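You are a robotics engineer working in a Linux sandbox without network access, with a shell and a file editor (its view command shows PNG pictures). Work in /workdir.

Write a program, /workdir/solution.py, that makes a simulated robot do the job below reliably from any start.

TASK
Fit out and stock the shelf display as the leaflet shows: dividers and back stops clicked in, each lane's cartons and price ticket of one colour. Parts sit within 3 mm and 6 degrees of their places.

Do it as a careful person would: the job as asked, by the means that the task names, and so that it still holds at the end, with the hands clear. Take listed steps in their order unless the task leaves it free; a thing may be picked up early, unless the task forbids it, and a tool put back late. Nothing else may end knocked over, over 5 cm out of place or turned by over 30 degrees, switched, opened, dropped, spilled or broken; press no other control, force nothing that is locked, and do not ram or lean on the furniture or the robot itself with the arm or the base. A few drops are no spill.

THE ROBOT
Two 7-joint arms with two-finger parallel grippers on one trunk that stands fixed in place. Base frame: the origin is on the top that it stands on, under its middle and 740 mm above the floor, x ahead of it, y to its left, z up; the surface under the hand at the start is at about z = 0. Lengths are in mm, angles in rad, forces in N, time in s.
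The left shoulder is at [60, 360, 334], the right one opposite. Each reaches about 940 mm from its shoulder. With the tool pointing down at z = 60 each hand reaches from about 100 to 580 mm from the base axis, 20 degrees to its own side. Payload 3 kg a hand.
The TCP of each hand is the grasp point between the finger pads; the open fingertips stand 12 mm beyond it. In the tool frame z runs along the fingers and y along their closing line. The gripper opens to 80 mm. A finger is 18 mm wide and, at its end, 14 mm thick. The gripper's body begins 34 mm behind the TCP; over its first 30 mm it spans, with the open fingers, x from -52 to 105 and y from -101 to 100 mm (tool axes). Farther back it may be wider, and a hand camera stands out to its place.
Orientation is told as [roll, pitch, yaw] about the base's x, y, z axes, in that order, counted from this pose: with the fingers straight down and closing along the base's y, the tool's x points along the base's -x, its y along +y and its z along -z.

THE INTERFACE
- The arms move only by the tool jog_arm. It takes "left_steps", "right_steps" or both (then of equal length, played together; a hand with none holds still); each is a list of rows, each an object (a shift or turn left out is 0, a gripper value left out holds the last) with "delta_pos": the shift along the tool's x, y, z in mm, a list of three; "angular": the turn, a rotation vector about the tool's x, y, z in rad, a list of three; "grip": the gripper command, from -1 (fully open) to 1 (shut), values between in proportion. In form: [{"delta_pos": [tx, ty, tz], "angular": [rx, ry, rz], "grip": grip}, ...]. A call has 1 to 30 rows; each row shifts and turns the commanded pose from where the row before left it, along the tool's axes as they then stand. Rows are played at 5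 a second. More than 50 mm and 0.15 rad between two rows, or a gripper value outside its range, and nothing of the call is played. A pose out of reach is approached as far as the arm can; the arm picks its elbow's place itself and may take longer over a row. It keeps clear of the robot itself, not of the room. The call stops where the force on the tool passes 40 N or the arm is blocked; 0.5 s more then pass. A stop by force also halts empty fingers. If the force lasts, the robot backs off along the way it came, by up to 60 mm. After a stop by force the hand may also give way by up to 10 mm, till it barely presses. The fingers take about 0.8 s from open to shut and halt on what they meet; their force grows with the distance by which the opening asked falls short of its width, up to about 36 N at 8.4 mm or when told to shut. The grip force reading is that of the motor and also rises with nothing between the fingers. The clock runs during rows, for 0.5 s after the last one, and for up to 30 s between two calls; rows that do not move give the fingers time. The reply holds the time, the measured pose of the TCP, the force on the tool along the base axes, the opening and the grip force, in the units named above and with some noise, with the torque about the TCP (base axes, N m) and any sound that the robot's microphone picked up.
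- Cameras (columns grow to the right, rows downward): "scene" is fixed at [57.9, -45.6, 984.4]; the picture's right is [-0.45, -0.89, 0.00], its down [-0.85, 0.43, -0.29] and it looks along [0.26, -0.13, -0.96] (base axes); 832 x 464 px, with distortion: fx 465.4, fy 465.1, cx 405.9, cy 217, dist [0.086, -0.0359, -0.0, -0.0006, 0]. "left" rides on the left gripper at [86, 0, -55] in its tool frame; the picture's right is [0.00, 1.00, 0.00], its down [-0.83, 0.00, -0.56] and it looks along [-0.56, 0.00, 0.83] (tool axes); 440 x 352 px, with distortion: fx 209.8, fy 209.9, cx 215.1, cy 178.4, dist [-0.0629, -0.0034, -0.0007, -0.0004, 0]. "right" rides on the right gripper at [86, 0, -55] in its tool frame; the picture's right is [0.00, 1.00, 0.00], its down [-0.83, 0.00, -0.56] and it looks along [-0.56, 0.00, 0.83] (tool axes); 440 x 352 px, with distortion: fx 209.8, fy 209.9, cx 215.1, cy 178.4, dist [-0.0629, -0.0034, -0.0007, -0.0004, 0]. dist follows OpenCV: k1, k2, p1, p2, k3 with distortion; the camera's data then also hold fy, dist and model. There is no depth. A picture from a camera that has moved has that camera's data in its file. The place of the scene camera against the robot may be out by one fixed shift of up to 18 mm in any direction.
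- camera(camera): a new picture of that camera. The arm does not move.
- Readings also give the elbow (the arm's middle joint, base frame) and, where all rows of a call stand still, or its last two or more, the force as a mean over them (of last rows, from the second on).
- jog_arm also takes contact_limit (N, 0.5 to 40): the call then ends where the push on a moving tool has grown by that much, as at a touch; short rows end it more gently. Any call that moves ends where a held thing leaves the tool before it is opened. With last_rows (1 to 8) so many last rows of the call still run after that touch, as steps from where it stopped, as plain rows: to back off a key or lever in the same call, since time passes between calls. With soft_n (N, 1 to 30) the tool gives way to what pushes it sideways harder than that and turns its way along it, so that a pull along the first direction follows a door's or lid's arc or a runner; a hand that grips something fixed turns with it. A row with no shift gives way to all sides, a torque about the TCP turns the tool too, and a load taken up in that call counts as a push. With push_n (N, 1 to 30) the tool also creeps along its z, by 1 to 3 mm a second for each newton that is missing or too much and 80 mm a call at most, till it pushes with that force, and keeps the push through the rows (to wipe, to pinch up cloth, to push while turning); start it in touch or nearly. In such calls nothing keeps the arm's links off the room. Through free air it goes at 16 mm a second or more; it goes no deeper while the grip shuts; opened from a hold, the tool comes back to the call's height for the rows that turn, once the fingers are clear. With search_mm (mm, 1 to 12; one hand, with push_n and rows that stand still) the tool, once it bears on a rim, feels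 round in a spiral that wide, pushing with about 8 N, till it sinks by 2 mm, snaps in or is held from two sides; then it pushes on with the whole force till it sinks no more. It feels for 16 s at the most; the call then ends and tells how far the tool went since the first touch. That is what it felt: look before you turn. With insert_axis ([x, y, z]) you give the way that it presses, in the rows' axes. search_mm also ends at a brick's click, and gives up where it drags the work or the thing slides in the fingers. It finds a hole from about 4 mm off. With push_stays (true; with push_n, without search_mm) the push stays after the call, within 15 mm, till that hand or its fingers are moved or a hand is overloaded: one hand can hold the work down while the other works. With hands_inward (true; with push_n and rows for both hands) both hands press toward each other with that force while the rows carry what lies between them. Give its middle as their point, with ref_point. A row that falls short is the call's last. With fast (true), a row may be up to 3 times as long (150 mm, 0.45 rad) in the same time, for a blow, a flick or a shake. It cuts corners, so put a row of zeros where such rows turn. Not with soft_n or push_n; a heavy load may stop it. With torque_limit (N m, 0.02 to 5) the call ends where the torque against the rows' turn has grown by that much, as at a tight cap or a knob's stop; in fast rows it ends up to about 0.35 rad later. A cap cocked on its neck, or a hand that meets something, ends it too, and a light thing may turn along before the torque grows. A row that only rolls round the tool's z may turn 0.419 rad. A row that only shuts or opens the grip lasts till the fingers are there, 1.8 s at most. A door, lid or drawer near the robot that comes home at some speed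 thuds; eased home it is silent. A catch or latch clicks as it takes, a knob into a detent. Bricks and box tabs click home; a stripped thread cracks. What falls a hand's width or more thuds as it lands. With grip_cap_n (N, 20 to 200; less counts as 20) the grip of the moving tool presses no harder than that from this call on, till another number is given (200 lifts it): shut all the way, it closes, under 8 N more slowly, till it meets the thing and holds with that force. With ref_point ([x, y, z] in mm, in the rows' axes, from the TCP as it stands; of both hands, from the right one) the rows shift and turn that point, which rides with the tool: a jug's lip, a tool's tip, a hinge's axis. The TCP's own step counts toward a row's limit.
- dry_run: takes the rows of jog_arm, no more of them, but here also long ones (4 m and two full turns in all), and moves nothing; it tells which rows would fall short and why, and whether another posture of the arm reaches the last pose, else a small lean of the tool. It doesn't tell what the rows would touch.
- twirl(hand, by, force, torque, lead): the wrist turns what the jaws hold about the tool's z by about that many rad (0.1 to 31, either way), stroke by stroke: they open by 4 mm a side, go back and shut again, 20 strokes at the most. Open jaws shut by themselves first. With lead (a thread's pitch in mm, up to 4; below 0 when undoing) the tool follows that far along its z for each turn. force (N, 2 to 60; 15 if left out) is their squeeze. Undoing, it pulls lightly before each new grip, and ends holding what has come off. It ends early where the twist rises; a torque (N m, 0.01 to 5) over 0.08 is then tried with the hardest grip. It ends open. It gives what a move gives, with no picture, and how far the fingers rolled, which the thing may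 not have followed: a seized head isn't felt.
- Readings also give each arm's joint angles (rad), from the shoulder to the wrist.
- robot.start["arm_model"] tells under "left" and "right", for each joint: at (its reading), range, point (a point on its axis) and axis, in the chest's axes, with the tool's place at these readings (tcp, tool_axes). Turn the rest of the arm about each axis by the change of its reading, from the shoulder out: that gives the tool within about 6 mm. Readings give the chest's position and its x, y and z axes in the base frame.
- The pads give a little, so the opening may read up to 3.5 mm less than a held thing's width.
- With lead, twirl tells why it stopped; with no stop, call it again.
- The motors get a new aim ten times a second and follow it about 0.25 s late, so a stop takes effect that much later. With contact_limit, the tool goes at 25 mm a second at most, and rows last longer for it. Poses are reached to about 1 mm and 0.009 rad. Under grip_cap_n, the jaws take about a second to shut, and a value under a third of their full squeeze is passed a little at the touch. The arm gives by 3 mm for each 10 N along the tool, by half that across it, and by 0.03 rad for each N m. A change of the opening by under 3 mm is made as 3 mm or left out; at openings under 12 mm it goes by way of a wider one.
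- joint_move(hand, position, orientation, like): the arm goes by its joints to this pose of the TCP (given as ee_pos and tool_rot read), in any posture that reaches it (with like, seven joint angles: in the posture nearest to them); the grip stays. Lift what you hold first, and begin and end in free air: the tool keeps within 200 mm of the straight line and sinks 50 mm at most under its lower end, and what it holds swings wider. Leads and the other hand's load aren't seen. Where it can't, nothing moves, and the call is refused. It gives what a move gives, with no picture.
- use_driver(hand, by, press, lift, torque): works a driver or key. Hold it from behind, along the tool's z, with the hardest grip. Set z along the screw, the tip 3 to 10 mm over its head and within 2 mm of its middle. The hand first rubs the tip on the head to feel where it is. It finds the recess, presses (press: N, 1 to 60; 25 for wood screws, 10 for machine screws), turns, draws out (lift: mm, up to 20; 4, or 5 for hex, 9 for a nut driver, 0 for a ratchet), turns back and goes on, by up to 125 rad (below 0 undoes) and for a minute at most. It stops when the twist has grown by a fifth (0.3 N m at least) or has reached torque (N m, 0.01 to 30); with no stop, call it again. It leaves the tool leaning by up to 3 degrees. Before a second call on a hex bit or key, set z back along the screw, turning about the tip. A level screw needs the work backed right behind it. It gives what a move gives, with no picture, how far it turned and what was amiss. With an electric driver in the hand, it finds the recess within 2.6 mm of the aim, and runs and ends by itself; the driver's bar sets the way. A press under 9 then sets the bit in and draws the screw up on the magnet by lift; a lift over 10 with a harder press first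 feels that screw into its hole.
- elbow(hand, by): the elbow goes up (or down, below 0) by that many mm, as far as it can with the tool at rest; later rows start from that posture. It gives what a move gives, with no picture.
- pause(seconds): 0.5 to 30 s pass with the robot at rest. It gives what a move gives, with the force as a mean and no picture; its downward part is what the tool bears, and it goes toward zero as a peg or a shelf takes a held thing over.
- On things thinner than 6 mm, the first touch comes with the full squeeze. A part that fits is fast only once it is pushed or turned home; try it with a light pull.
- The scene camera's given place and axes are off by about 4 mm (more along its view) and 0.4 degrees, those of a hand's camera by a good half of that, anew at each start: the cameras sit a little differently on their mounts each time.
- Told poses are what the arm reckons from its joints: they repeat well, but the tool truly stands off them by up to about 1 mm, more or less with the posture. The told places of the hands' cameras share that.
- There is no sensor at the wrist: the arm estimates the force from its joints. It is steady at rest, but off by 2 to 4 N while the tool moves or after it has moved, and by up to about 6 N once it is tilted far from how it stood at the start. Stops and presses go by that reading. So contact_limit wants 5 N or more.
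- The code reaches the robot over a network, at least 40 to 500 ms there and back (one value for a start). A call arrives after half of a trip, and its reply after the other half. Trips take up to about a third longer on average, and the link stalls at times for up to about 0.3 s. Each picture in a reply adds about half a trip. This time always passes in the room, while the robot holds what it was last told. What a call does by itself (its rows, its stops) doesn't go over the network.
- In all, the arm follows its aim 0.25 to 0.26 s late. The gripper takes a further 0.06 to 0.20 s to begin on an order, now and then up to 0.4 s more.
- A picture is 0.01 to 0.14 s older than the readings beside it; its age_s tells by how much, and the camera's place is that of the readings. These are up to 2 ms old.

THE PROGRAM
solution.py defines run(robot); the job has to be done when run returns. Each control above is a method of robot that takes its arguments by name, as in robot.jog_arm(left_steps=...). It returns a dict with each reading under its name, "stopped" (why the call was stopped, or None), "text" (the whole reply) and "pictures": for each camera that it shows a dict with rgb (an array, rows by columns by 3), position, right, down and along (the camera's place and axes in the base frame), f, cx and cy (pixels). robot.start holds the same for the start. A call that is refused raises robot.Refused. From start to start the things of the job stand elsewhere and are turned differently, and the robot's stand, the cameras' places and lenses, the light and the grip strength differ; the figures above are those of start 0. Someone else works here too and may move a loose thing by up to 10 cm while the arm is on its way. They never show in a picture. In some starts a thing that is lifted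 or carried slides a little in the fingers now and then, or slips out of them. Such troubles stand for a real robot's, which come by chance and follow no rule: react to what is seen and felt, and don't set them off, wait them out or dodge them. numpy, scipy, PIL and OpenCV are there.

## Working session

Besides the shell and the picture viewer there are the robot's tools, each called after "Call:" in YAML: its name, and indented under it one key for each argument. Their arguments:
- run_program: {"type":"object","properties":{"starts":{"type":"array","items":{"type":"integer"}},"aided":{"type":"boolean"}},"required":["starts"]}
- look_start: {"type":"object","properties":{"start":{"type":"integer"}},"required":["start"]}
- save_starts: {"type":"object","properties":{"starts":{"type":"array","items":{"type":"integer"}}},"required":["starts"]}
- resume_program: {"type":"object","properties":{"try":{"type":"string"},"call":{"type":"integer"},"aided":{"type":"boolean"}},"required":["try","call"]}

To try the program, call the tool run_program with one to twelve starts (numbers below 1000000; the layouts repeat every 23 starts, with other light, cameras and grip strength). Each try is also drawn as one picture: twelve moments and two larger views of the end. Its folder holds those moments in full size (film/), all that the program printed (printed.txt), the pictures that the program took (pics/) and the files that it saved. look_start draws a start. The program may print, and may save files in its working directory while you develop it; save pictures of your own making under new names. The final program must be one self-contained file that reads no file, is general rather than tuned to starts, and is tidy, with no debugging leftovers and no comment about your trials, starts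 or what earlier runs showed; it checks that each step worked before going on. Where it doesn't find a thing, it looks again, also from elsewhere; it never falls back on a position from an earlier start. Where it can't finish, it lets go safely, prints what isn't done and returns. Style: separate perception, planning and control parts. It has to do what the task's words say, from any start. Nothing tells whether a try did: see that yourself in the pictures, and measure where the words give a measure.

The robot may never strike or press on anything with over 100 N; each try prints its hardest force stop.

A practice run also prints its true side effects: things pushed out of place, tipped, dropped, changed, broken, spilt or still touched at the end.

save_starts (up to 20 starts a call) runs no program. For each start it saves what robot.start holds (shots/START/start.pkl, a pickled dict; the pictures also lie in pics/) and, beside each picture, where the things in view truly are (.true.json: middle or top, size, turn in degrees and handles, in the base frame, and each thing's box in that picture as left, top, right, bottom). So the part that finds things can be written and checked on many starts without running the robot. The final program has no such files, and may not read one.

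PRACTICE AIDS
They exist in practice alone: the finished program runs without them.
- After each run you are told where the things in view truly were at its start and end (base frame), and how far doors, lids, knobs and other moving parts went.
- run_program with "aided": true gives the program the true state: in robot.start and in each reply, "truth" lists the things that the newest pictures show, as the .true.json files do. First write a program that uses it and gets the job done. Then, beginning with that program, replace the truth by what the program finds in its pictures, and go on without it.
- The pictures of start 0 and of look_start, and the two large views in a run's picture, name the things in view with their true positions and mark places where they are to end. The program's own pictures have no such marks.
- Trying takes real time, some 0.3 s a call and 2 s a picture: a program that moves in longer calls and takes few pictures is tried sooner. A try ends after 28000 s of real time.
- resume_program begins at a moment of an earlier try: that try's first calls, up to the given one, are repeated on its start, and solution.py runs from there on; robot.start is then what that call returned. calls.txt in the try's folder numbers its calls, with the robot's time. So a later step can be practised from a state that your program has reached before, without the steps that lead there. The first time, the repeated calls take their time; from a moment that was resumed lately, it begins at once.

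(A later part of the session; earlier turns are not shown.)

View /tmp/m_front.png

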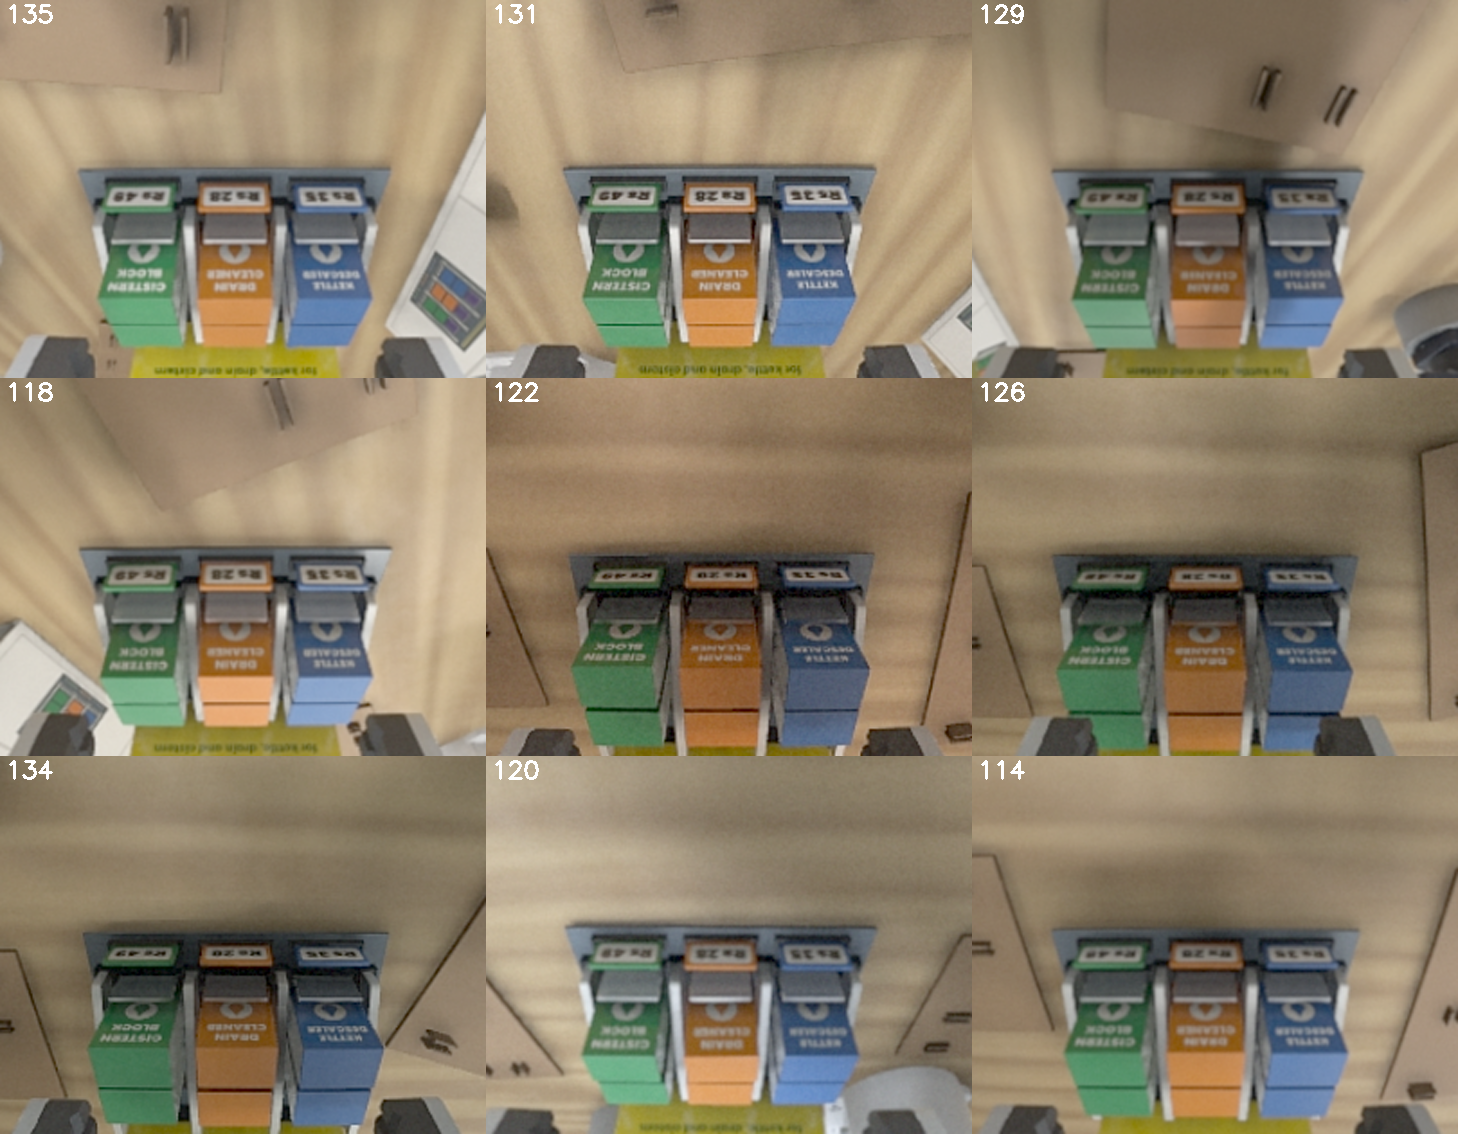

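View /tmp/m_back.png

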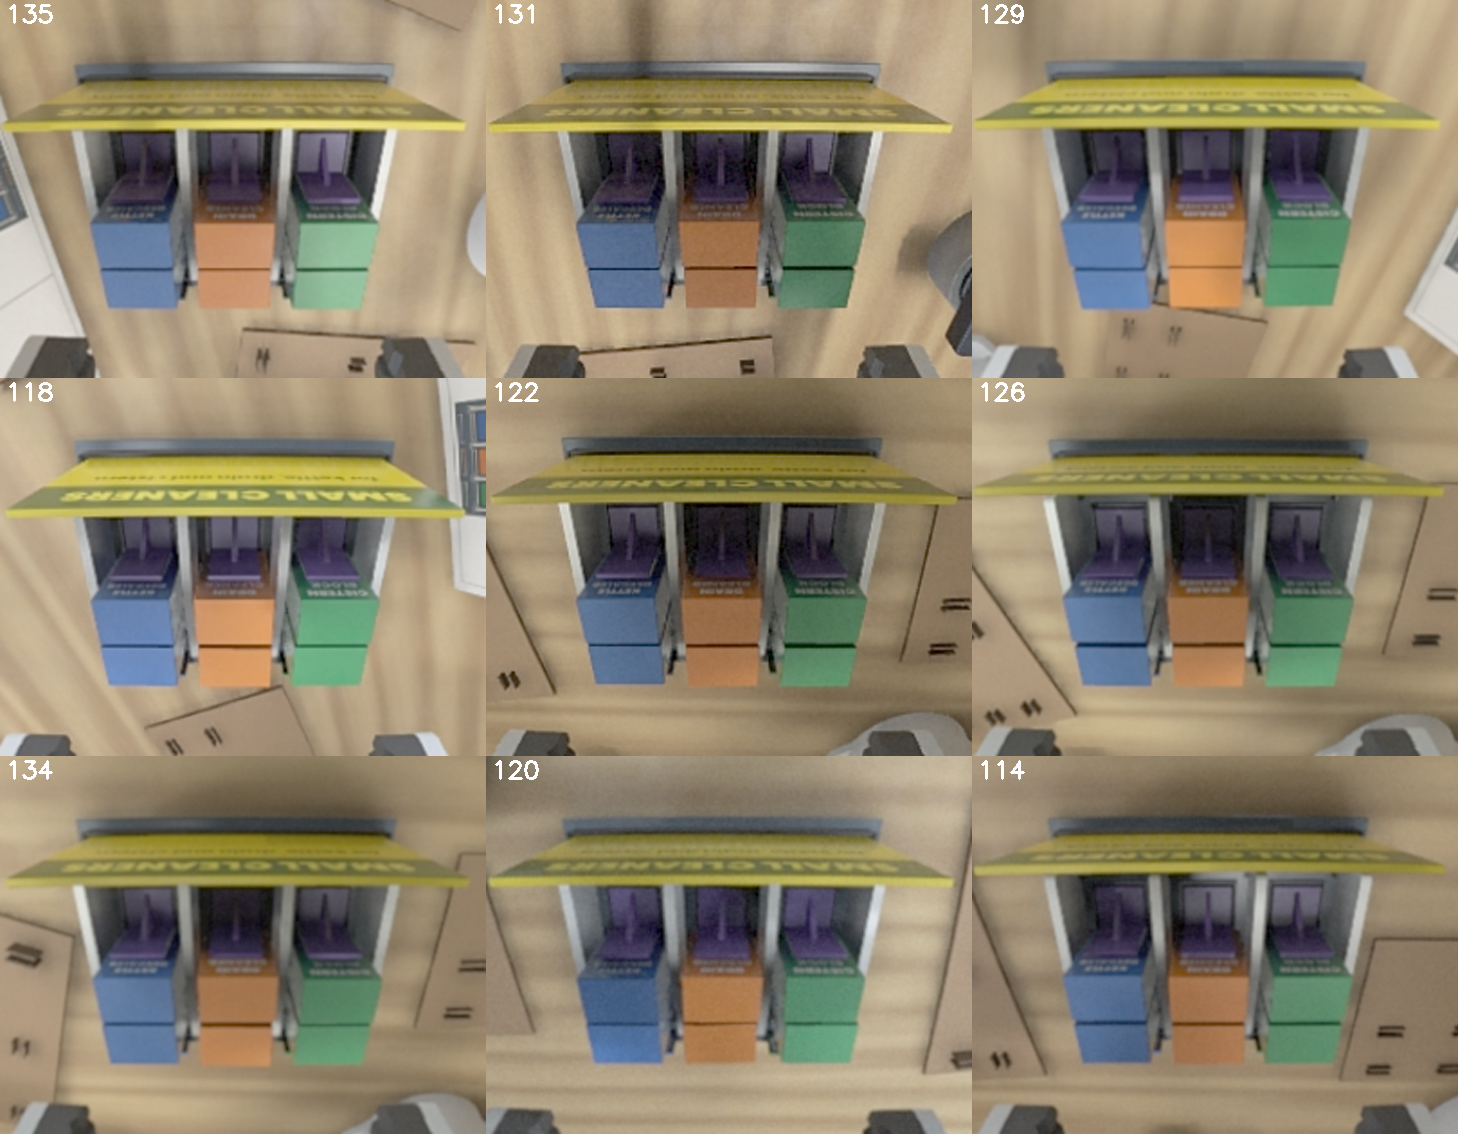

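```bash
cd /workdir; sed -n 1,75p src/e_zwatch.py; grep -n "^class View" -A28 src/c_edges.py; sed -n 30,70p dev/load.py; cat runs/056_start120/pics/1023_right.json; ls runs/056_start120/pics | head -30; grep -n "CARTON_ROWS" src/d_models.py
```

```text
# =============================================================================
# PERCEPTION: keeping up with what moves
# =============================================================================

FOUND = 0.3  # the least score of a part that is found anew
NEIGHBOURHOOD = 150.0
STRAYING = {FENCE: 2.3, TICKET: 2.0, CARTON: 2.3, HEADER: 4.2}  # a leaning part seems shifted as far as its top is
FREE_STANDING = [(STOP, "purple")] + [(CARTON, colour) for colour in LANE_COLOURS]


@dataclass
class Sighting(Fit):
    """A part's fit, how well the colours bear it out (0 for white parts), and a score from all the evidence."""
    tint: float
    score: float

    def is_above(self, match):
        return self.seen >= ENOUGH_EDGES and self.match >= match

    def is_below(self, match):
        return self.seen >= ENOUGH_EDGES and self.match < match

    def is_gone(self):
        return self.is_below(0.25) and self.tint <= 0


class Watch:
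    """Keeps what is known of the workplace in step with new pictures."""

    def __init__(self, place):
        self.place = place

    def locate(self, part, views, doubt, free=False, turned=np.eye(4)):
        """Fits a part near its known pose; only a `free` fit changes its height and its tilt."""
        kind, where, others = part.kind, part.pose @ turned, self.place.things([part])
        doubts = (doubt, doubt, 2 * doubt / kind.size[:2].max(), min(doubt, 4.0), *[min(doubt / 35, 0.12)] * 2)
        count = 6 if free else 3
        for _ in range(4 if free else 1):
            found = fit(part.edges, kind.boxes, where, views, doubts[:count], ALL_MOVES[:count], others)
            where, is_steady = found.pose, not differ(kind, where, found.pose, 1.0, 0.03)
            if is_steady:
                break
        where = right_way_up(views, part, where, others)
        tint = 0.0 if part.colour == "white" else agreement(views, kind, part.colour, where, others)
        trust = 0.64 if part.colour == "white" else ramp(tint, 0, 0.5)
        match = found.match * (1 - 0.25 * (kind is TICKET) * ramp(where[2, 2], -0.3, -0.7))  # they seldom land on their heads
        return Sighting(where, match, found.seen, tint, trust * match * found.seen / (found.seen + 60))

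    def review(self, part, views, doubt=1.5):
        """A sighting of a part as it is thought to rest, unless it is seen much better in some other way."""
        kind, near = part.kind, self.locate(part, views, doubt)
        ends = [np.eye(4)] + [kind.upside_down] * (kind is TICKET and not is_upright(part.pose))
        leans = (0.0, -0.22, 0.22) if kind in (FENCE, TICKET) else (0.0,)
        far = [self.locate(part, views, 2.5 if lean else 7.0, True, end @ pose(turn=rot_x(lean)))
               for end in ends for lean in leans]
        if kind is TICKET and is_upright(part.pose) and len(views) > 1:
            far += [self.locate(part, views, 7.0, True, toppled(kind, side)) for side in (-1, 1)]
        is_propped = differ(kind, part.pose, self.place.settled(kind, part.pose), 3.0, 0.25)
        lead = 0.0 if is_propped else 0.06 if stands_free(part) and len(views) > 1 else 0.15
        far = [one for one in far if one.beats(near, lead) and self.place.could_rest(part, one.pose)]
        if part.seat and kind in (FENCE, TICKET) and len(views) > 1:
            caught = [self.locate(part, views, 2.5, turned=caught_on_end(kind, side)) for side in (-1, 1)]
            far += [one for one in caught if one.beats(near, 0.04) and one.seen >= 3 * ENOUGH_EDGES]
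        return max(far, key=lambda one: one.match, default=near)

    def note_leaning(self, views):
        """Checks whether the free-standing parts rest squarely, or lean on something."""
        for part in filter(stands_free, list(self.place.parts)):
            self._accept(part, self.review(part, views).pose)

    def locate_board(self, board, views, doubt):
        """A board's pose as these pictures give it, its height included; None if they show that it is not there."""
        place, where, fixed = self.place, self.place.boards[board], self.place.fixtures(board)
91:class View:
92-    """A hand camera's picture, with the camera's pose and how the robot stood."""
93-
94-    def __init__(self, picture, hand=None, opening=FULL_OPENING, joints=None):
95-        self.rgb = np.ascontiguousarray(picture["rgb"])
96-        self.smooth = cv2.GaussianBlur(self.rgb.astype(np.float32), (0, 0), 0.6)
97-        left, _, right = np.linalg.svd(np.array([picture["right"], picture["down"], picture["along"]], float).T)
98-        self.camera = pose(picture["position"], left @ right)
99-        self.focal = np.array([picture["f"], picture.get("fy", picture["f"])], float)
100-        self.centre = np.array([picture["cx"], picture["cy"]], float)
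101-        self.lens = np.array(picture.get("dist", np.zeros(5)), float)
102-        self.hand, self.opening, self.joints, self.tool = hand, opening, joints, None
103-        self.depth = np.full(self.rgb.shape[:2], np.inf, np.float32)
104-        self._tints, self._shares, self._votes = None, {}, {}
105-
106-    @property
107-    def eye(self):
108-        return self.camera[:3, 3]
109-
110-    def pixels(self, points):
111-        """Where points appear; those behind the camera or far outside its field land outside the picture."""
112-        local = (np.asarray(points, float) - self.eye) @ self.camera[:3, :3]
113-        flat = local[..., :2] / np.maximum(local[..., 2:], 1.0)
114-        x, y = flat[..., 0], flat[..., 1]
115-        r2 = np.minimum(x * x + y * y, 2.2)
116-        k1, k2, p1, p2, k3 = self.lens
117-        tangential = np.stack([2 * p1 * x * y + p2 * (r2 + 2 * x * x), p1 * (r2 + 2 * y * y) + 2 * p2 * x * y], -1)
118-        radial = 1 + k1 * r2 + k2 * r2 ** 2 + k3 * r2 ** 3
119-        return (flat * radial[..., None] + tangential * (r2 < 2.2)[..., None]) * self.focal + self.centre
            if W: g.mount[h]=rough_mounts(W,g.told_mount)[h]
        g.mount=calibrate([v for v in V[:ncal] if v.opening>60],g.mount,[])
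        for v in V: v.mount_at(g.mount[v.hand])
    return g,V
def save(ims,cols,name='/tmp/v.png'):
    ims=list(ims)
    H=max(i.shape[0] for i in ims);W=max(i.shape[1] for i in ims)
    ims=[np.pad(i,((0,H-i.shape[0]),(0,W-i.shape[1]),(0,0))) for i in ims]
    while len(ims)%cols: ims.append(np.zeros_like(ims[0]))
    cv2.imwrite(name,np.vstack([np.hstack(ims[i:i+cols]) for i in range(0,len(ims),cols)])[:,:,::-1])
def draw(v,trs=(),sc=3,crop=None,gain=1.3,text=None):
    im=cv2.resize((np.clip(v.rgb/255*gain,0,1)**.8*255).astype(np.uint8),None,fx=sc,fy=sc,interpolation=cv2.INTER_CUBIC)
    for t in trs:
        for p,m in zip(t.pixel,t.matched()):
            cv2.circle(im,tuple(np.round(((p+.5)*sc-.5)*16).astype(int)),16 if sc>1.5 else 8,(0,255,0) if m>.4 else (255,0,0),-1,cv2.LINE_AA,4)
    if crop: im=im[int(max(crop[2],0)*sc):int(crop[3]*sc),int(max(crop[0],0)*sc):int(crop[1]*sc)]
    im=np.ascontiguousarray(im[::-1,::-1])
    if text is not None: cv2.putText(im,str(text),(4,16),0,.5,(255,255,0),1,cv2.LINE_AA)
    return im
def P(T): return None if T is None else np.array([*T[:3,3],np.degrees(yaw_of(T)),np.degrees(np.arccos(min(T[2,2],1)))]).round(1)
def D(T): return np.array([*T[:3,3],*np.degrees(rotvec_of(T[:3,:3]))]).round(2)
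def layout(n):
    d=pickle.load(open(f'/workdir/dev/lay/{n}.pkl','rb')); W=Workplace(); K={k.name:k for k in (DIVIDER,STOP,FENCE,CARTON,TICKET,HEADER)}
    W.__dict__.update(_boards(d)); W.parts=[Part(K[k],c,T) for k,c,T in d['parts']]; return W
def _boards(d):
    d=dict(d); B={b.name:b for b in (BASE,RACK,TRAY)}
    if 'boards' in d:
        for k in ('boards','homes'): d[k]={B[n]:T for n,T in d[k].items()}
    else:
        d['boards']={b:d.pop(n) for n,b in B.items()}; d['homes']=dict(d['boards']); d.pop('base_home',None)
    return d
def filled(W,seats):
    for seat in seats:
        W=W.without(W.candidates(seat)[:1]); W.parts.append(Part(seat.kind,seat.colour(W.lanes),W.base@seat.pose,seat))
    return W
KINDS={k.name:k for k in (DIVIDER,STOP,FENCE,CARTON,TICKET,HEADER)}
def states(run): return pickle.load(open(rundir(run)+'/states.pkl','rb'))
def placeof(state):
    W=Workplace(); d=_boards(state['place'])
    for key in('parts','lost'): d[key]=[Part(KINDS[k],c,T,None if s is None else SEATS[s]) for k,c,T,s in d[key]]
    W.__dict__.update(d); return W
{"position": [112.0, -138.3, 297.3], "right": [0.0442, 0.999, -0.0029], "down": [0.8533, -0.0362, 0.52], "along": [0.5195, -0.0255, -0.8541], "f": 209.8, "cx": 215.1, "cy": 178.4, "fy": 209.9, "dist": [-0.0629, -0.0034, -0.0007, -0.0004, 0], "model": "radial", "age_s": 0.047}000_left.json
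000_left.png
000_right.json
000_right.png
000_scene.json
000_scene.png
008_left.json
008_left.png
011_left.json
011_left.png
014_left.json
014_left.png
016_left.json
016_left.png
022_right.json
022_right.png
024_right.json
024_right.png
028_right.json
028_right.png
031_right.json
031_right.png
041_left.json
041_left.png
044_left.json
044_left.png
058_left.json
058_left.png
068_left.json
068_left.png
13:HEADER_ROW, STOP_ROW, CARTON_ROWS, FENCE_ROW, TICKET_ROW = 86.0, 34.0, (-2.5, -39.5), -64.0, -88.0
220:         lane_seats(STOP, STOP_ROW), lane_seats(FENCE, FENCE_ROW), *[lane_seats(CARTON, y) for y in CARTON_ROWS],
```

```bash
cd /workdir; python3 dev/seq.py runs/056_start135 40 110 | cut -c1-200; echo; python3 dev/seq.py runs/056_start117 380 560 | sed 's/.*|//' | tr '\n' ';'
```

```text
 1.1 1.3 1.2 1.4 1.8 1.4 1.6 3.6JJJ | 49 107s 060_right tcp[490, -80, 238] lean0
 6.3 | 51 114s 063_right tcp[490, -80, 109] lean0
 1.1 1.1 1.4 1.4 0.7 1.4 1.2 1.6 1.0 | 61 124s 074_right tcp[490, -80, 107] lean0
 1.8 2.8 4.6JJJJJJJJJJ | 75 149s 091_right tcp[417, -452, 135] lean0
 6.5 | 77 156s 094_right tcp[349, -435, 36] lean0
 1.3 1.0 1.0 0.9 5.9 1.2 1.1 1.6 3.6 | 87 174s 105_right tcp[397, -485, 186] lean0
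 1.3JJJJJJJ 1.2 | 97 187s 117_right tcp[324, -434, 236] lean14
JJ | 100 194s 120_right tcp[360, -407, 232] lean0
J | 102 198s 123_right tcp[323, -481, 232] lean0
 8.5JJJ | 107 212s 129_right tcp[222, -114, 214] lean14
 6.1 | 109 218s 131_right tcp[221, -114, 84] lean14

 381 835s 429_left tcp[237, -75, 212] lean14; 383 844s 431_left tcp[237, -74, 65] lean15; 391 854s 439_left tcp[237, -74, 65] lean15; 400 882s 449_right tcp[341, -508, 211] lean32; 403 891s 452_right tcp[253, -462, 71] lean8; 413 908s 462_right tcp[287, -168, 214] lean26; 416 918s 465_right tcp[242, -206, 63] lean8; 428 939s 478_right tcp[242, -205, 60] lean7; 439 968s 489_left tcp[252, -324, 174] lean0; 443 975s 493_left tcp[274, -307, 173] lean0; 447 982s 498_left tcp[248, -297, 173] lean0; 456 1020s 508_right tcp[298, -154, 176] lean0; 459 1025s 511_right tcp[320, -139, 175] lean1; 464 1036s 517_right tcp[296, -128, 176] lean1; 468 1056s 521_right tcp[226, 141, 176] lean0; 471 1061s 524_right tcp[248, 155, 175] lean1; 477 1069s 530_right tcp[224, 166, 175] lean0; 487 1095s 541_left tcp[264, -375, 174] lean14; 491 1102s 545_left tcp[271, -385, 173] lean0; 495 1109s 549_left tcp[246, -373, 173] lean0; 501 1134s 555_left tcp[188, -143, 201] lean0; 507 1144s 561_right tcp[276, -170, 229] lean1; 509 1147s 563_right tcp[274, -114, 229] lean0; 512 1155s 567_right tcp[346, -140, 230] lean0; 516 1180s 571_left tcp[321, 256, 331] lean14; 518 1182s 573_left tcp[320, 3, 331] lean14; 520 1188s 575_left tcp[470, 7, 331] lean14; 522 1191s 577_left tcp[470, 260, 331] lean14; 526 1200s 581_right tcp[322, -250, 333] lean14; 528 1202s 583_right tcp[322, -503, 333] lean14; 531 1208s 586_right tcp[469, -501, 333] lean14; 533 1211s 588_right tcp[469, -248, 333] lean14; 537 1251s 593_right tcp[551, -388, 246] lean0; 539 1259s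 595_right tcp[551, -389, 102] lean0; 550 1279s 606_right tcp[303, -73, 246] lean0; 552 1285s 608_right tcp[303, -73, 148] lean0;
```

```bash
cd /workdir; sed -n 75,261p src/e_zwatch.py; python3 - <<'EOF'
import cv2,numpy as np
T=[]
for p in ('489_left','493_left','498_left','555_left','561_right','567_right'):
    im=cv2.imread(f'runs/056_start117/pics/{p}.png')[20:270,60:380]
    im=(255*(im/255.)**0.55).astype(np.uint8); im=cv2.resize(im,None,fx=1.5,fy=1.5,interpolation=cv2.INTER_CUBIC)
    cv2.putText(im,p,(5,22),0,0.7,(255,255,255),2); T.append(im)
cv2.imwrite('/tmp/v.png',np.vstack([np.hstack(T[i:i+3]) for i in (0,3)]))
EOF
```

```text
        place, where, fixed = self.place, self.place.boards[board], self.place.fixtures(board)
        if board is not BASE and not fixed:
            return where
        model, others = place.model(board), place.things([board] + fixed)
        near, far = (fit(*model, where, views, (by, by, by / 120, 0.8), LEVEL_MOVES, others) for by in (1.5, doubt))
        found = far if far.match > 1.15 * near.match else near
        if found.seen < 2 * ENOUGH_EDGES:
            return where
        if found.match < (0.4 if len(views) > 1 else 0.3):
            return None
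        place.move(board, found.pose)
        return found.pose

    def _find_board(self, board, views):
        """Looks all over for a board that someone has moved; a holder is known by the coloured parts in its clips."""
        place, before = self.place, self.place.boards[board]
        if board is BASE:
            return find_base(views)
        guesses = [where @ like @ inverse(part.pose) @ before for part in place.fixtures(board) if part.colour != "white"
                   for _, where in find_loose(views, part.kind, part.colour, part.kind.rests[:1], place.holder_height, Boxes())
                   for like in part.kind.likenesses]
        return find_holder(place.model(board), [guess for guess in guesses
                                                if np.all(np.array(apart(before, guess)) < (150, 1.5))], views)

    def locate_held(self, part, held, view, lead):
        """A part's pose in the tool's frame. It counts as having slid down if that matches better by `lead`."""
        (x, y, z), tcp, where = view.tool[:3, :3].T, view.tool[:3, 3], view.tool @ held
        others = self.place.things()

        def fitted(guess, direction, *doubts):
            moves = np.array([[*direction, 0, 0, 0], [0, 0, 0, *y], [*np.cross(y, direction), 0, 0, 0], [*y, 0, 0, 0],
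                              [0, 0, 0, *x], [0, 0, 0, *z]])
            return fit(part.edges, part.kind.boxes, guess, [view], (*doubts, 0.8, 0.012, 0.012), moves, others, tcp)

        across, down = unit(np.cross(y, apply(where, part.kind.middle) - view.eye)), unit(y * y[2] - Z)
        still = fitted(where, across, 1.5, 0.02, 0.9)
        if still.seen < ENOUGH_EDGES or others.blocks(view.eye, apply(where, part.kind.skin[0])).mean() > 0.5:
            return held
        slid = [fitted(shifted(where, by * down), down, 4.0, 0.15, 0.9) for by in (3, 10, 17)]
        slid.append(fitted(where, across, 3.0, 0.25, 1.5))
        slid = [one for one in slid if one.match > still.match + lead and one.beats(still, 0.0)
                and part.kind.boxes.at(one.pose).distance(apply(view.tool, PAD_POINTS)).min() < 0]
        return inverse(view.tool) @ max(slid, key=lambda one: one.match, default=still).pose

    def locate_offered(self, part, where, view, giving):
        """The pose of a part that the other hand holds out."""
        return fit(part.edges, part.kind.boxes, where, [view], (3, 3, 0.03, 3, 0.03, 0.03), ALL_MOVES, giving).pose

    def surprises(self, view, point):
        """Spots near a point where a picture misses a free-standing part, or shows one where none is known."""
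        place = self.place
        spots = [part.middle() for part in place.parts
                 if stands_free(part) and is_near(part.middle(), point) and self.locate(part, [view], 4.0).is_gone()]
        known = Boxes.joined(part.boxes() for part in place.parts).grown(6.0)
        rest = view.without(known)
        known += (LEAFLET_BOXES.at(place.leaflet) + BASE_BULK.at(place.base) + FOOT_ROOM).grown(15.0)
        for _, colour in FREE_STANDING:
            patches = cv2.morphologyEx((rest.votes(colour) > 0.8).astype(np.uint8), cv2.MORPH_OPEN, np.ones((7, 7)))
            _, _, stats, centres = cv2.connectedComponentsWithStats(patches)
            for area, centre in zip(stats[1:, cv2.CC_STAT_AREA], centres[1:]):
                spot = view.at_height(centre, 30.0)
                size = area * (np.linalg.norm(spot - view.eye) / view.focal[0]) ** 2
                if (size > 700 and is_near(spot, point) and place.is_open_ground(spot)
                        and not known.blocks(view.eye, spot[None])[0]):
                    spots.append(spot)
        return spots

    def update(self, views, point):
        """Goes by pictures from several sides of a point: finds the boards and the parts there anew."""
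        place = self.place
        for board, before in list(place.boards.items()):
            if self.locate_board(board, views, 8.0) is None and (where := self._find_board(board, views)) is not None:
                place.move(board, where)
                place.homes[board] = place.boards[board] @ inverse(before) @ place.homes[board]
        sightings = {part: self.review(part, views, 6.0 if part.is_loose() else 1.5)
                     for part in place.parts if is_near(part.middle(), point, 90.0)}
        for part, found in sightings.items():
            if found.is_above(0.45):
                self._accept(part, found.pose, not is_near(part.middle(), point) or found.seen < 2 * ENOUGH_EDGES)
        doubtful = {part: found for part, found in sightings.items() if found.is_gone() or found.is_below(due_match(part))}
        unseen = [part for part in place.parts
                  if stands_free(part) and not (part in sightings and sightings[part].seen >= ENOUGH_EDGES)]
        for part in self._search(views, doubtful, unseen):
            if part in doubtful and doubtful[part].is_gone() and doubtful[part].is_below(0.15):
                place.lose(part)

    def _accept(self, part, where, is_rough=False):
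        """Notes a part where it is seen; one that needs no click and stands well within an open seat counts as seated."""
        place, kind = self.place, part.kind
        if part.seat and not has_strayed(kind, part.pose, where, is_rough):
            return
        settled = place.settled(kind, where)
        place.note(part, where if differ(kind, where, settled, 1.8, 0.06) else settled)
        for seat in [] if kind.clicks else place.open_seats(SEATS):
            home = place.base @ seat.pose
            if part in place.candidates(seat):
                if kind.rim and has_foot_in(home, where):
                    where = leaning_in(home, kind, where)
                    place.note(part, where)
                if not differ(kind, home, where, 0.8 * STRAYING[kind], 0.055):
                    place.note(part, home, seat)

    def _search(self, views, doubtful, unseen):
        """Looks for lost, doubtful and unseen parts wherever no other is known; returns those that were not found."""
        place, sought = self.place, self.place.lost + list(doubtful) + unseen
        for kind, colour in sorted({(part.kind, part.colour) for part in sought}, key=lambda one: (-one[0].size.sum(), one[1])):
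            owners = [part for part in sought if (part.kind, part.colour) == (kind, colour)]
            may_have_fallen = any(part not in unseen for part in owners)
            for score, where in Watch(place.without(doubtful))._strangers(views, kind, colour, may_have_fallen)[:len(owners)]:
                part = min(owners, key=lambda one: misplacement(kind, one.pose, where)[0] + 500 * (one in unseen))
                if score > max(1.3 * doubtful[part].score if part in doubtful else 0.0, FOUND + 0.1 * (part in unseen)):
                    owners.remove(part)
                    sought.remove(part)
                    self._accept(part, where)
        return sought

    def _strangers(self, views, kind, colour, may_have_fallen):
        """Scores and poses of the parts of a kind that the pictures show besides the known ones, the surest first."""
        place = self.place
        alike = Boxes.joined(part.boxes() for part in place.parts if part.colour == colour).grown(2.0)
        masked = [view.without(alike + LEAFLET_TILES.at(place.leaflet) if colour == "white" else alike) for view in views]
        masked = [view.filled(colour) for view in masked] if kind is TICKET else masked
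        flat = [where for _, where in find_loose(masked, kind, colour, kind.rests, place.floor_at, place.things())[:4]]
        found = [self.review(Part(kind, colour, where), views) for where in flat + place.sockets(kind) * may_have_fallen]
        for spot in likely_spots(masked, colour, place.is_open_ground(MAP_POINTS)) if may_have_fallen else ():
            found += [self.review(Part(kind, colour, where), views) if kind is TICKET else
                      self.locate(Part(kind, colour, where), views, 4.0, free=True)
                      for where in tumbled_poses(masked, kind, colour, spot, place.solid())]
        stranger = Part(kind, colour, None)
        return separate([(one.score, one.pose) for one in found
                         if place.could_rest(stranger, one.pose) and place.is_open_ground(apply(one.pose, kind.middle))], kind)


def right_way_up(views, part, where, others):
    """A block's outline leaves open which end is its top: the upper one, unless its print tells otherwise."""
    kind = part.kind
    if len(kind.likenesses) == 1 or kind is TICKET:
        return where
    lead = print_lead(views, kind, part.colour, where, others) if kind.heading and abs(where[2, 2]) < 0.9 else where[2, 2]
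    return where @ kind.upside_down if lead < -0.02 else where


def caught_on_end(kind, side):
    """How a flat part stands in its slot when one of its corners has stayed on the slot's end wall."""
    tilt = np.arcsin(kind.rim / (kind.size[0] - 3))
    return pose((side * (2 + kind.size[2] * tilt / 2), 0, kind.size[0] * np.sin(tilt) / 2), rot_y(-side * tilt))


def toppled(kind, side):
    """How a flat part lies when it has fallen across the top of its slot."""
    return pose((kind.rim + kind.size[1] / 2) * Z, rot_x(side * QUARTER)) @ pose(-kind.middle)


def has_foot_in(home, where):
    """Whether a flat part is seen to stand nearer to its slot than it could outside the slot's walls."""
    return np.all(np.abs((inverse(home) @ where)[:3, 3]) < (2.5, 5.5, 2.5)) and where[2, 2] > 0.93 and abs(where[2, 0]) < 0.07


def leaning_in(home, kind, where):
    """The pose of a flat part with its top where it is seen, and its hidden foot in its slot."""
    _, across, height = apply(inverse(home) @ where, 2 * kind.middle)
    return home @ pose(turn=rot_x(-np.arctan2(across, height)))


def due_match(part):
    """How well a part should match to be trusted where it is; white parts and stops show poorly in their sockets."""
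    if part.is_loose() or part.kind is TICKET:
        return 0.45
    return 0.0 if part.colour == "white" or part.kind is STOP else 0.3 if part.seat else 0.45


def stands_free(part):
    return (part.kind, part.colour) in FREE_STANDING and not part.seat


def is_near(spot, point, more=0.0):
    return np.linalg.norm((spot - point)[:2]) < NEIGHBOURHOOD + more


def has_strayed(kind, home, where, is_rough):
    """Whether a part that is seen at this pose has left its place, or leans in it."""
    return differ(kind, home, where, *((4.2, 0.14) if is_rough or kind.clicks else (STRAYING[kind], 0.09)))


def differ(kind, a, b, distance, angle):
    """Whether two poses of a part lie farther apart than this."""
    return bool(np.any(np.array(misplacement(kind, a, b)) > (distance, angle)))
```

View /tmp/v.png

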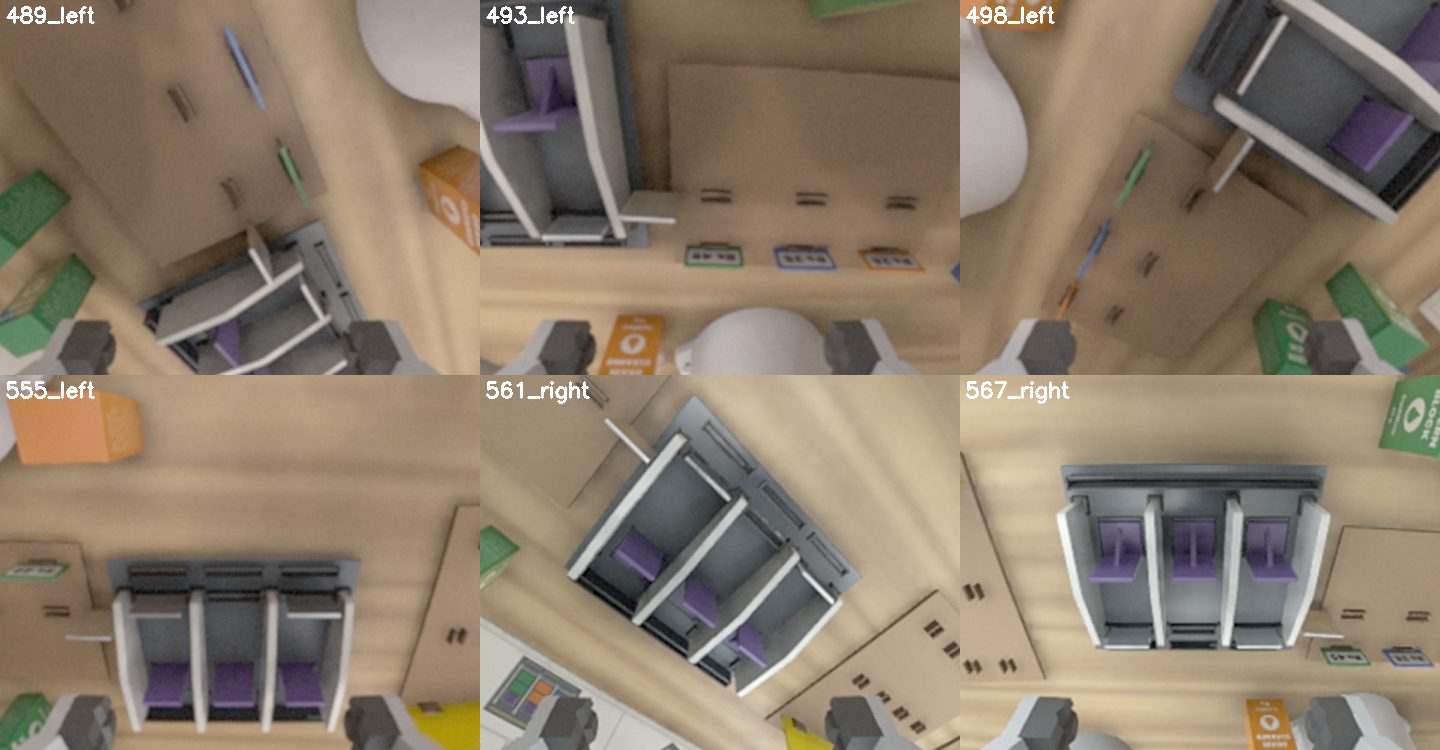

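```bash
cd /workdir; grep -n "^def calibrate" -A40 src/*.py | cut -d- -f3- | head -60; grep -n "def marks" -A10 src/e_workplace.py; grep -n "def model" -A10 src/e_workplace.py;  grep -n "^def rough_mounts" -A18 src/*.py | cut -d- -f3-; grep -n "self.joints" src/c_edges.py
```

```text
src/e_finding.py:48:def calibrate(views, mounts, marks, others=Boxes(), pads=4.0):
    """The cameras' mounts that make all views agree on the finger pads and on marks given as (edges, pose)."""
    doubt = np.concatenate([[2.5, 2.5, 3.5, 0.005, 0.005, 0.005]] * 2 + [[3, 3, 0.03]] * len(marks))
    change = np.zeros(len(doubt))

    def mount(hand):
        own = change[6 * HANDS.index(hand):][:6]
        return mounts[hand] @ pose(own[:3], rot_of(own[3:]))

    for spread in (3, 2.5, 2, 1.5, 1.2, 1):
        square, pull = np.diag(1 / doubt ** 2), -change / doubt ** 2
        for view in views:
            view.camera = view.tool @ mount(view.hand)
            found = [(pad_traces(view, 5), None)]
            for k, (edges, where) in enumerate(marks):
                placed = edges.at(moved(where, change[12 + 3 * k:][:3] @ FLAT_MOVES))
                found.append((Traces(view, placed, others, reach=5), k))
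            for traces, k in found:
                slope, first = np.zeros((len(traces), len(doubt))), 6 * HANDS.index(view.hand)
                slope[:, first:first + 6] = -traces.sensitivity(view.eye) @ np.kron(np.eye(2), view.camera[:3, :3])
                offset, strength = traces.nearest(spread)
                weight = robust_weights(offset, strength, spread)
                if k is None:
                    weight *= pads / sum(other.hand == view.hand for other in views)
                else:
                    slope[:, 12 + 3 * k:15 + 3 * k] = traces.sensitivity(marks[k][1][:3, 3]) @ FLAT_MOVES.T
                    weight *= 40 / (weight.sum() + 80)
                square, pull = square + slope.T @ (slope * weight[:, None]), pull + slope.T @ (weight * offset)
        change += np.linalg.solve(square, pull)
    return {hand: mount(hand) for hand in HANDS}


def best_places(views, inside, around, yaws, z, count=1):
    """The best poses of a flat grey shape; it and the wood round it are given as boxes."""
    maps = from_above(views, "grey", z)
    vote = (np.nansum(2 * maps - 1, 0) / np.maximum(np.isfinite(maps).sum(0), 1)).astype(np.float32)
    cells = np.arange(-60, 61) * MAP_STEP
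    cells = grid_of(cells, cells, [0.0]).reshape(len(cells), len(cells), 3)
    scores = []
    for yaw in yaws:
        shape, whole = (boxes.at(flat_pose(0, 0, yaw)).distance(cells).min(-1) <= 0 for boxes in (inside, around))
202:    def marks(self):
203-        """Things that stand flat and sharp enough to calibrate the cameras on."""
204-        return ([(BASE_EDGES[::2] if board is BASE else holder_model(board)[0], where) for board, where in self.boards.items()]
205-                + [(part.edges, part.pose) for part in self.parts if part.kind is CARTON and part.pose[2, 2] > 0.999])
94:    def model(self, board):
95-        """The edges and boxes of a board with its fixtures."""
96-        fixed = [(part, inverse(self.boards[board]) @ part.pose) for part in self.fixtures(board)]
97-        return (Edges.joined([BASE_EDGES] * (board is BASE) + [part.edges.at(where) for part, where in fixed]),
98-                Boxes.joined([board.boxes] + [part.kind.boxes.at(where) for part, where in fixed]))
99-
100-    def move(self, board, where):
101-        """Notes a new pose of a board, and of the parts that ride on it."""
102-        where = flat_pose(*where[:2, 3], yaw_of(where))
103-        for part in self.riders(board):
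104-            part.pose = where @ inverse(self.boards[board]) @ part.pose
src/e_finding.py:36:def rough_mounts(views, told):
    """The cameras' places on their tools, from where the pictures show the finger pads."""
    trials = grid_of(np.arange(-6.5, 6.6, 0.5), np.arange(-6.5, 6.6, 0.5), np.arange(-9, 11.1, 1.0))
    merit = {hand: -0.01 * np.linalg.norm(trials, axis=1) for hand in HANDS}
    for view in views:
        view.camera = view.tool @ told[view.hand]
        traces = pad_traces(view, 20)
        slope = -traces.sensitivity(view.eye)[:, :3] @ view.camera[:3, :3]
        merit[view.hand] += traces.merit(trials @ slope.T)
    return {hand: told[hand] @ pose(trials[merit[hand].argmax()]) for hand in HANDS}


def calibrate(views, mounts, marks, others=Boxes(), pads=4.0):
    """The cameras' mounts that make all views agree on the finger pads and on marks given as (edges, pose)."""
    doubt = np.concatenate([[2.5, 2.5, 3.5, 0.005, 0.005, 0.005]] * 2 + [[3, 3, 0.03]] * len(marks))
    change = np.zeros(len(doubt))

    def mount(hand):
        own = change[6 * HANDS.index(hand):][:6]
102:        self.hand, self.opening, self.joints, self.tool = hand, opening, joints, None
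142:        spheres = np.vstack([np.column_stack([sphere_places(hand, self.joints[hand]), 1.1 * SPHERES[:, 3]])
```

```bash
cd /workdir; cat > dev/fine.py <<'EOF'
exec(open('dev/load.py').read())
told=rigof(start(0)).told_mount
def V(f):
    j=json.load(open(f)); j['rgb']=cv2.imread(f[:-4]+'png')[:,:,::-1]; h='left' if 'left' in f.split('/')[-1] else 'right'
    v=View(j,h,FULL_OPENING,{s:PARKED for s in HANDS}); v.tool=v.camera@inverse(told[h]); return v
def fine(run,s,b,names):
    d=f'runs/{run:03d}_start{s}/pics/'
    F=sorted((f for f in glob.glob(d+'*.json') if 'scene' not in f),key=lambda f:int(f.split('/')[-1].split('_')[0]))
    S=[V(f) for f in F[:10]]; E=[V(d+n+'.json') for n in names]
    W=Workplace(); W.note_walls(S[:2])
    m=calibrate(S,rough_mounts(S,told),[])
    for v in S: v.mount_at(m[v.hand])
    W.note_walls(S); W.read_survey(S); m=calibrate(S,m,W.marks(),W.things())
    for v in E: v.mount_at(m[v.hand])
    W.boards[BASE]=flat_pose(b[0],b[1],np.radians(b[2])); W.parts=[Part(x.kind,x.colour(W.lanes),W.base@x.pose,x) for x in SEATS]
    fx=[p for p in W.parts if p.kind is DIVIDER]; inv=inverse(W.base)
    model=(Edges.joined([BASE_EDGES]+[p.edges.at(inv@p.pose) for p in fx]),Boxes.joined([BASE.boxes]+[p.kind.boxes.at(inv@p.pose) for p in fx]))
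    W.move(BASE,fit(*model,W.base,E,(1.5,1.5,.012,.8),LEVEL_MOVES,W.things([BASE]+fx)).pose)
    w=Watch(W); out=[]
    for p in W.parts:
        if p.kind in(CARTON,STOP,FENCE):
            e=inverse(p.pose)@w.locate(p,E,2.5).pose; out.append((round(float(np.linalg.norm(e[:3,3])),1),p.name,e[:2,3].round(1).tolist(),round(float(np.degrees(yaw_of(e))),1)))
    print(s,W.lanes,P(W.base)[[0,1,3]],sorted(out)[::-1][:3],flush=True)
A={120:((241,-141,87),'1015_right 1018_right 1021_right 1023_right'),122:((305,-140,-90),'1070_left 1076_right 1078_right 1081_right'),129:((276,-51,10),'946_left 950_left 954_left 956_left'),
135:((333,-435,170),'1122_right 1125_right 1127_right 1130_right'),131:((249,-53,-177),'964_left 967_left 969_left 972_left'),118:((310,-54,-20),'958_right 966_left 969_left 971_left'),
126:((305,-140,-90),'963_left 971_right 973_right 976_right'),134:((305,-140,-90),'1073_left 1079_right 1081_right 1084_right'),114:((304,-40,-90),'948_left 950_left 952_left 954_left')}
for s in map(int,sys.argv[1:]): fine(56,s,A[s][0],A[s][1].split())
EOF
export OMP_NUM_THREADS=1 OPENBLAS_NUM_THREADS=1
(timeout 200 python3 dev/fine.py 120 129 135 131 > /tmp/f1.txt 2>&1 &  timeout 200 python3 dev/fine.py 122 118 126 134 114 > /tmp/f2.txt 2>&1; wait); cat /tmp/f1.txt /tmp/f2.txt
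```

```text
120 ('blue', 'orange', 'green') [ 240.5 -141.5   87.5] [(1.5, 'green carton', [1.3, 0.6], -0.3), (1.0, 'orange carton', [-0.9, 0.5], 1.1), (0.9, 'green carton', [-0.8, 0.2], -0.3)]
129 ('blue', 'orange', 'green') [276.7 -50.   10.3] [(1.7, 'blue carton', [1.1, -1.3], 0.4), (1.1, 'blue carton', [-0.0, -1.1], -0.3), (0.8, 'orange carton', [-0.5, 0.6], -0.3)]
135 ('blue', 'orange', 'green') [ 332.5 -435.7  170.2] [(0.8, 'fence', [0.6, -0.5], 0.4), (0.6, 'back stop', [-0.2, -0.5], 0.3), (0.5, 'green carton', [-0.4, -0.3], 0.2)]
122 ('blue', 'orange', 'green') [ 305.  -140.4  -90.3] [(1.8, 'green carton', [0.5, -1.7], 0.2), (1.6, 'orange carton', [0.5, -1.5], -0.1), (1.0, 'blue carton', [-0.4, -0.9], 0.4)]
118 ('blue', 'orange', 'green') [310.3 -54.1 -19.9] [(0.9, 'blue carton', [0.9, 0.0], -0.2), (0.8, 'orange carton', [0.4, -0.7], 0.0), (0.6, 'green carton', [-0.6, 0.2], 0.6)]
126 ('blue', 'orange', 'green') [ 305.5 -140.2  -90. ] [(1.2, 'blue carton', [-0.0, 1.2], 0.1), (1.0, 'orange carton', [-0.2, 1.0], 0.1), (1.0, 'green carton', [0.0, -1.0], 0.3)]
```

```bash
cd /workdir; cmp solution.py runs/056_start114/solution.py && echo same-as-last-run; wc -l solution.py; grep -n -i -E "open\(|pickle|truth|imwrite|debug|TODO|trace\.txt|start [0-9]" solution.py; grep -n "print(" solution.py; sed -n 1,25p solution.py; pgrep -af "dev/"
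```

```text
same-as-last-run
3361 solution.py
3238:            print(setback)
3240:            print(f"Nothing is done, as this was not found: {', '.join(self.place.missing())}.")
3278:            print(f"Not done: the {seat.kind.name} at {seat.pose[:2, 3]} on the base.")
3323:            print(setback)
3333:                print(setback)
"""Fits out and stocks the shelf display, step by step as its leaflet shows.

Perception fits models of the kit to the hand cameras' pictures. Planning picks the grasps, regrasps and free ways.
Control takes and seats each part, checks by sight, touch and sound that it is home, and looks again if it is not.
"""
import contextlib
import copy
import functools
import heapq
import itertools
from collections import Counter
from dataclasses import dataclass, field, replace

import cv2
import numpy as np
from scipy.ndimage import gaussian_filter
from scipy.spatial.transform import Rotation

# =============================================================================
# GEOMETRY  (mm, rad; a pose is a 4 x 4 matrix)
# =============================================================================

X, Y, Z = np.eye(3)
TOOL_DOWN = np.diag([-1.0, 1.0, -1.0])

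1033 bash /dev/fd/3
1034 bash /dev/fd/3
2303 bash /dev/fd/3
```

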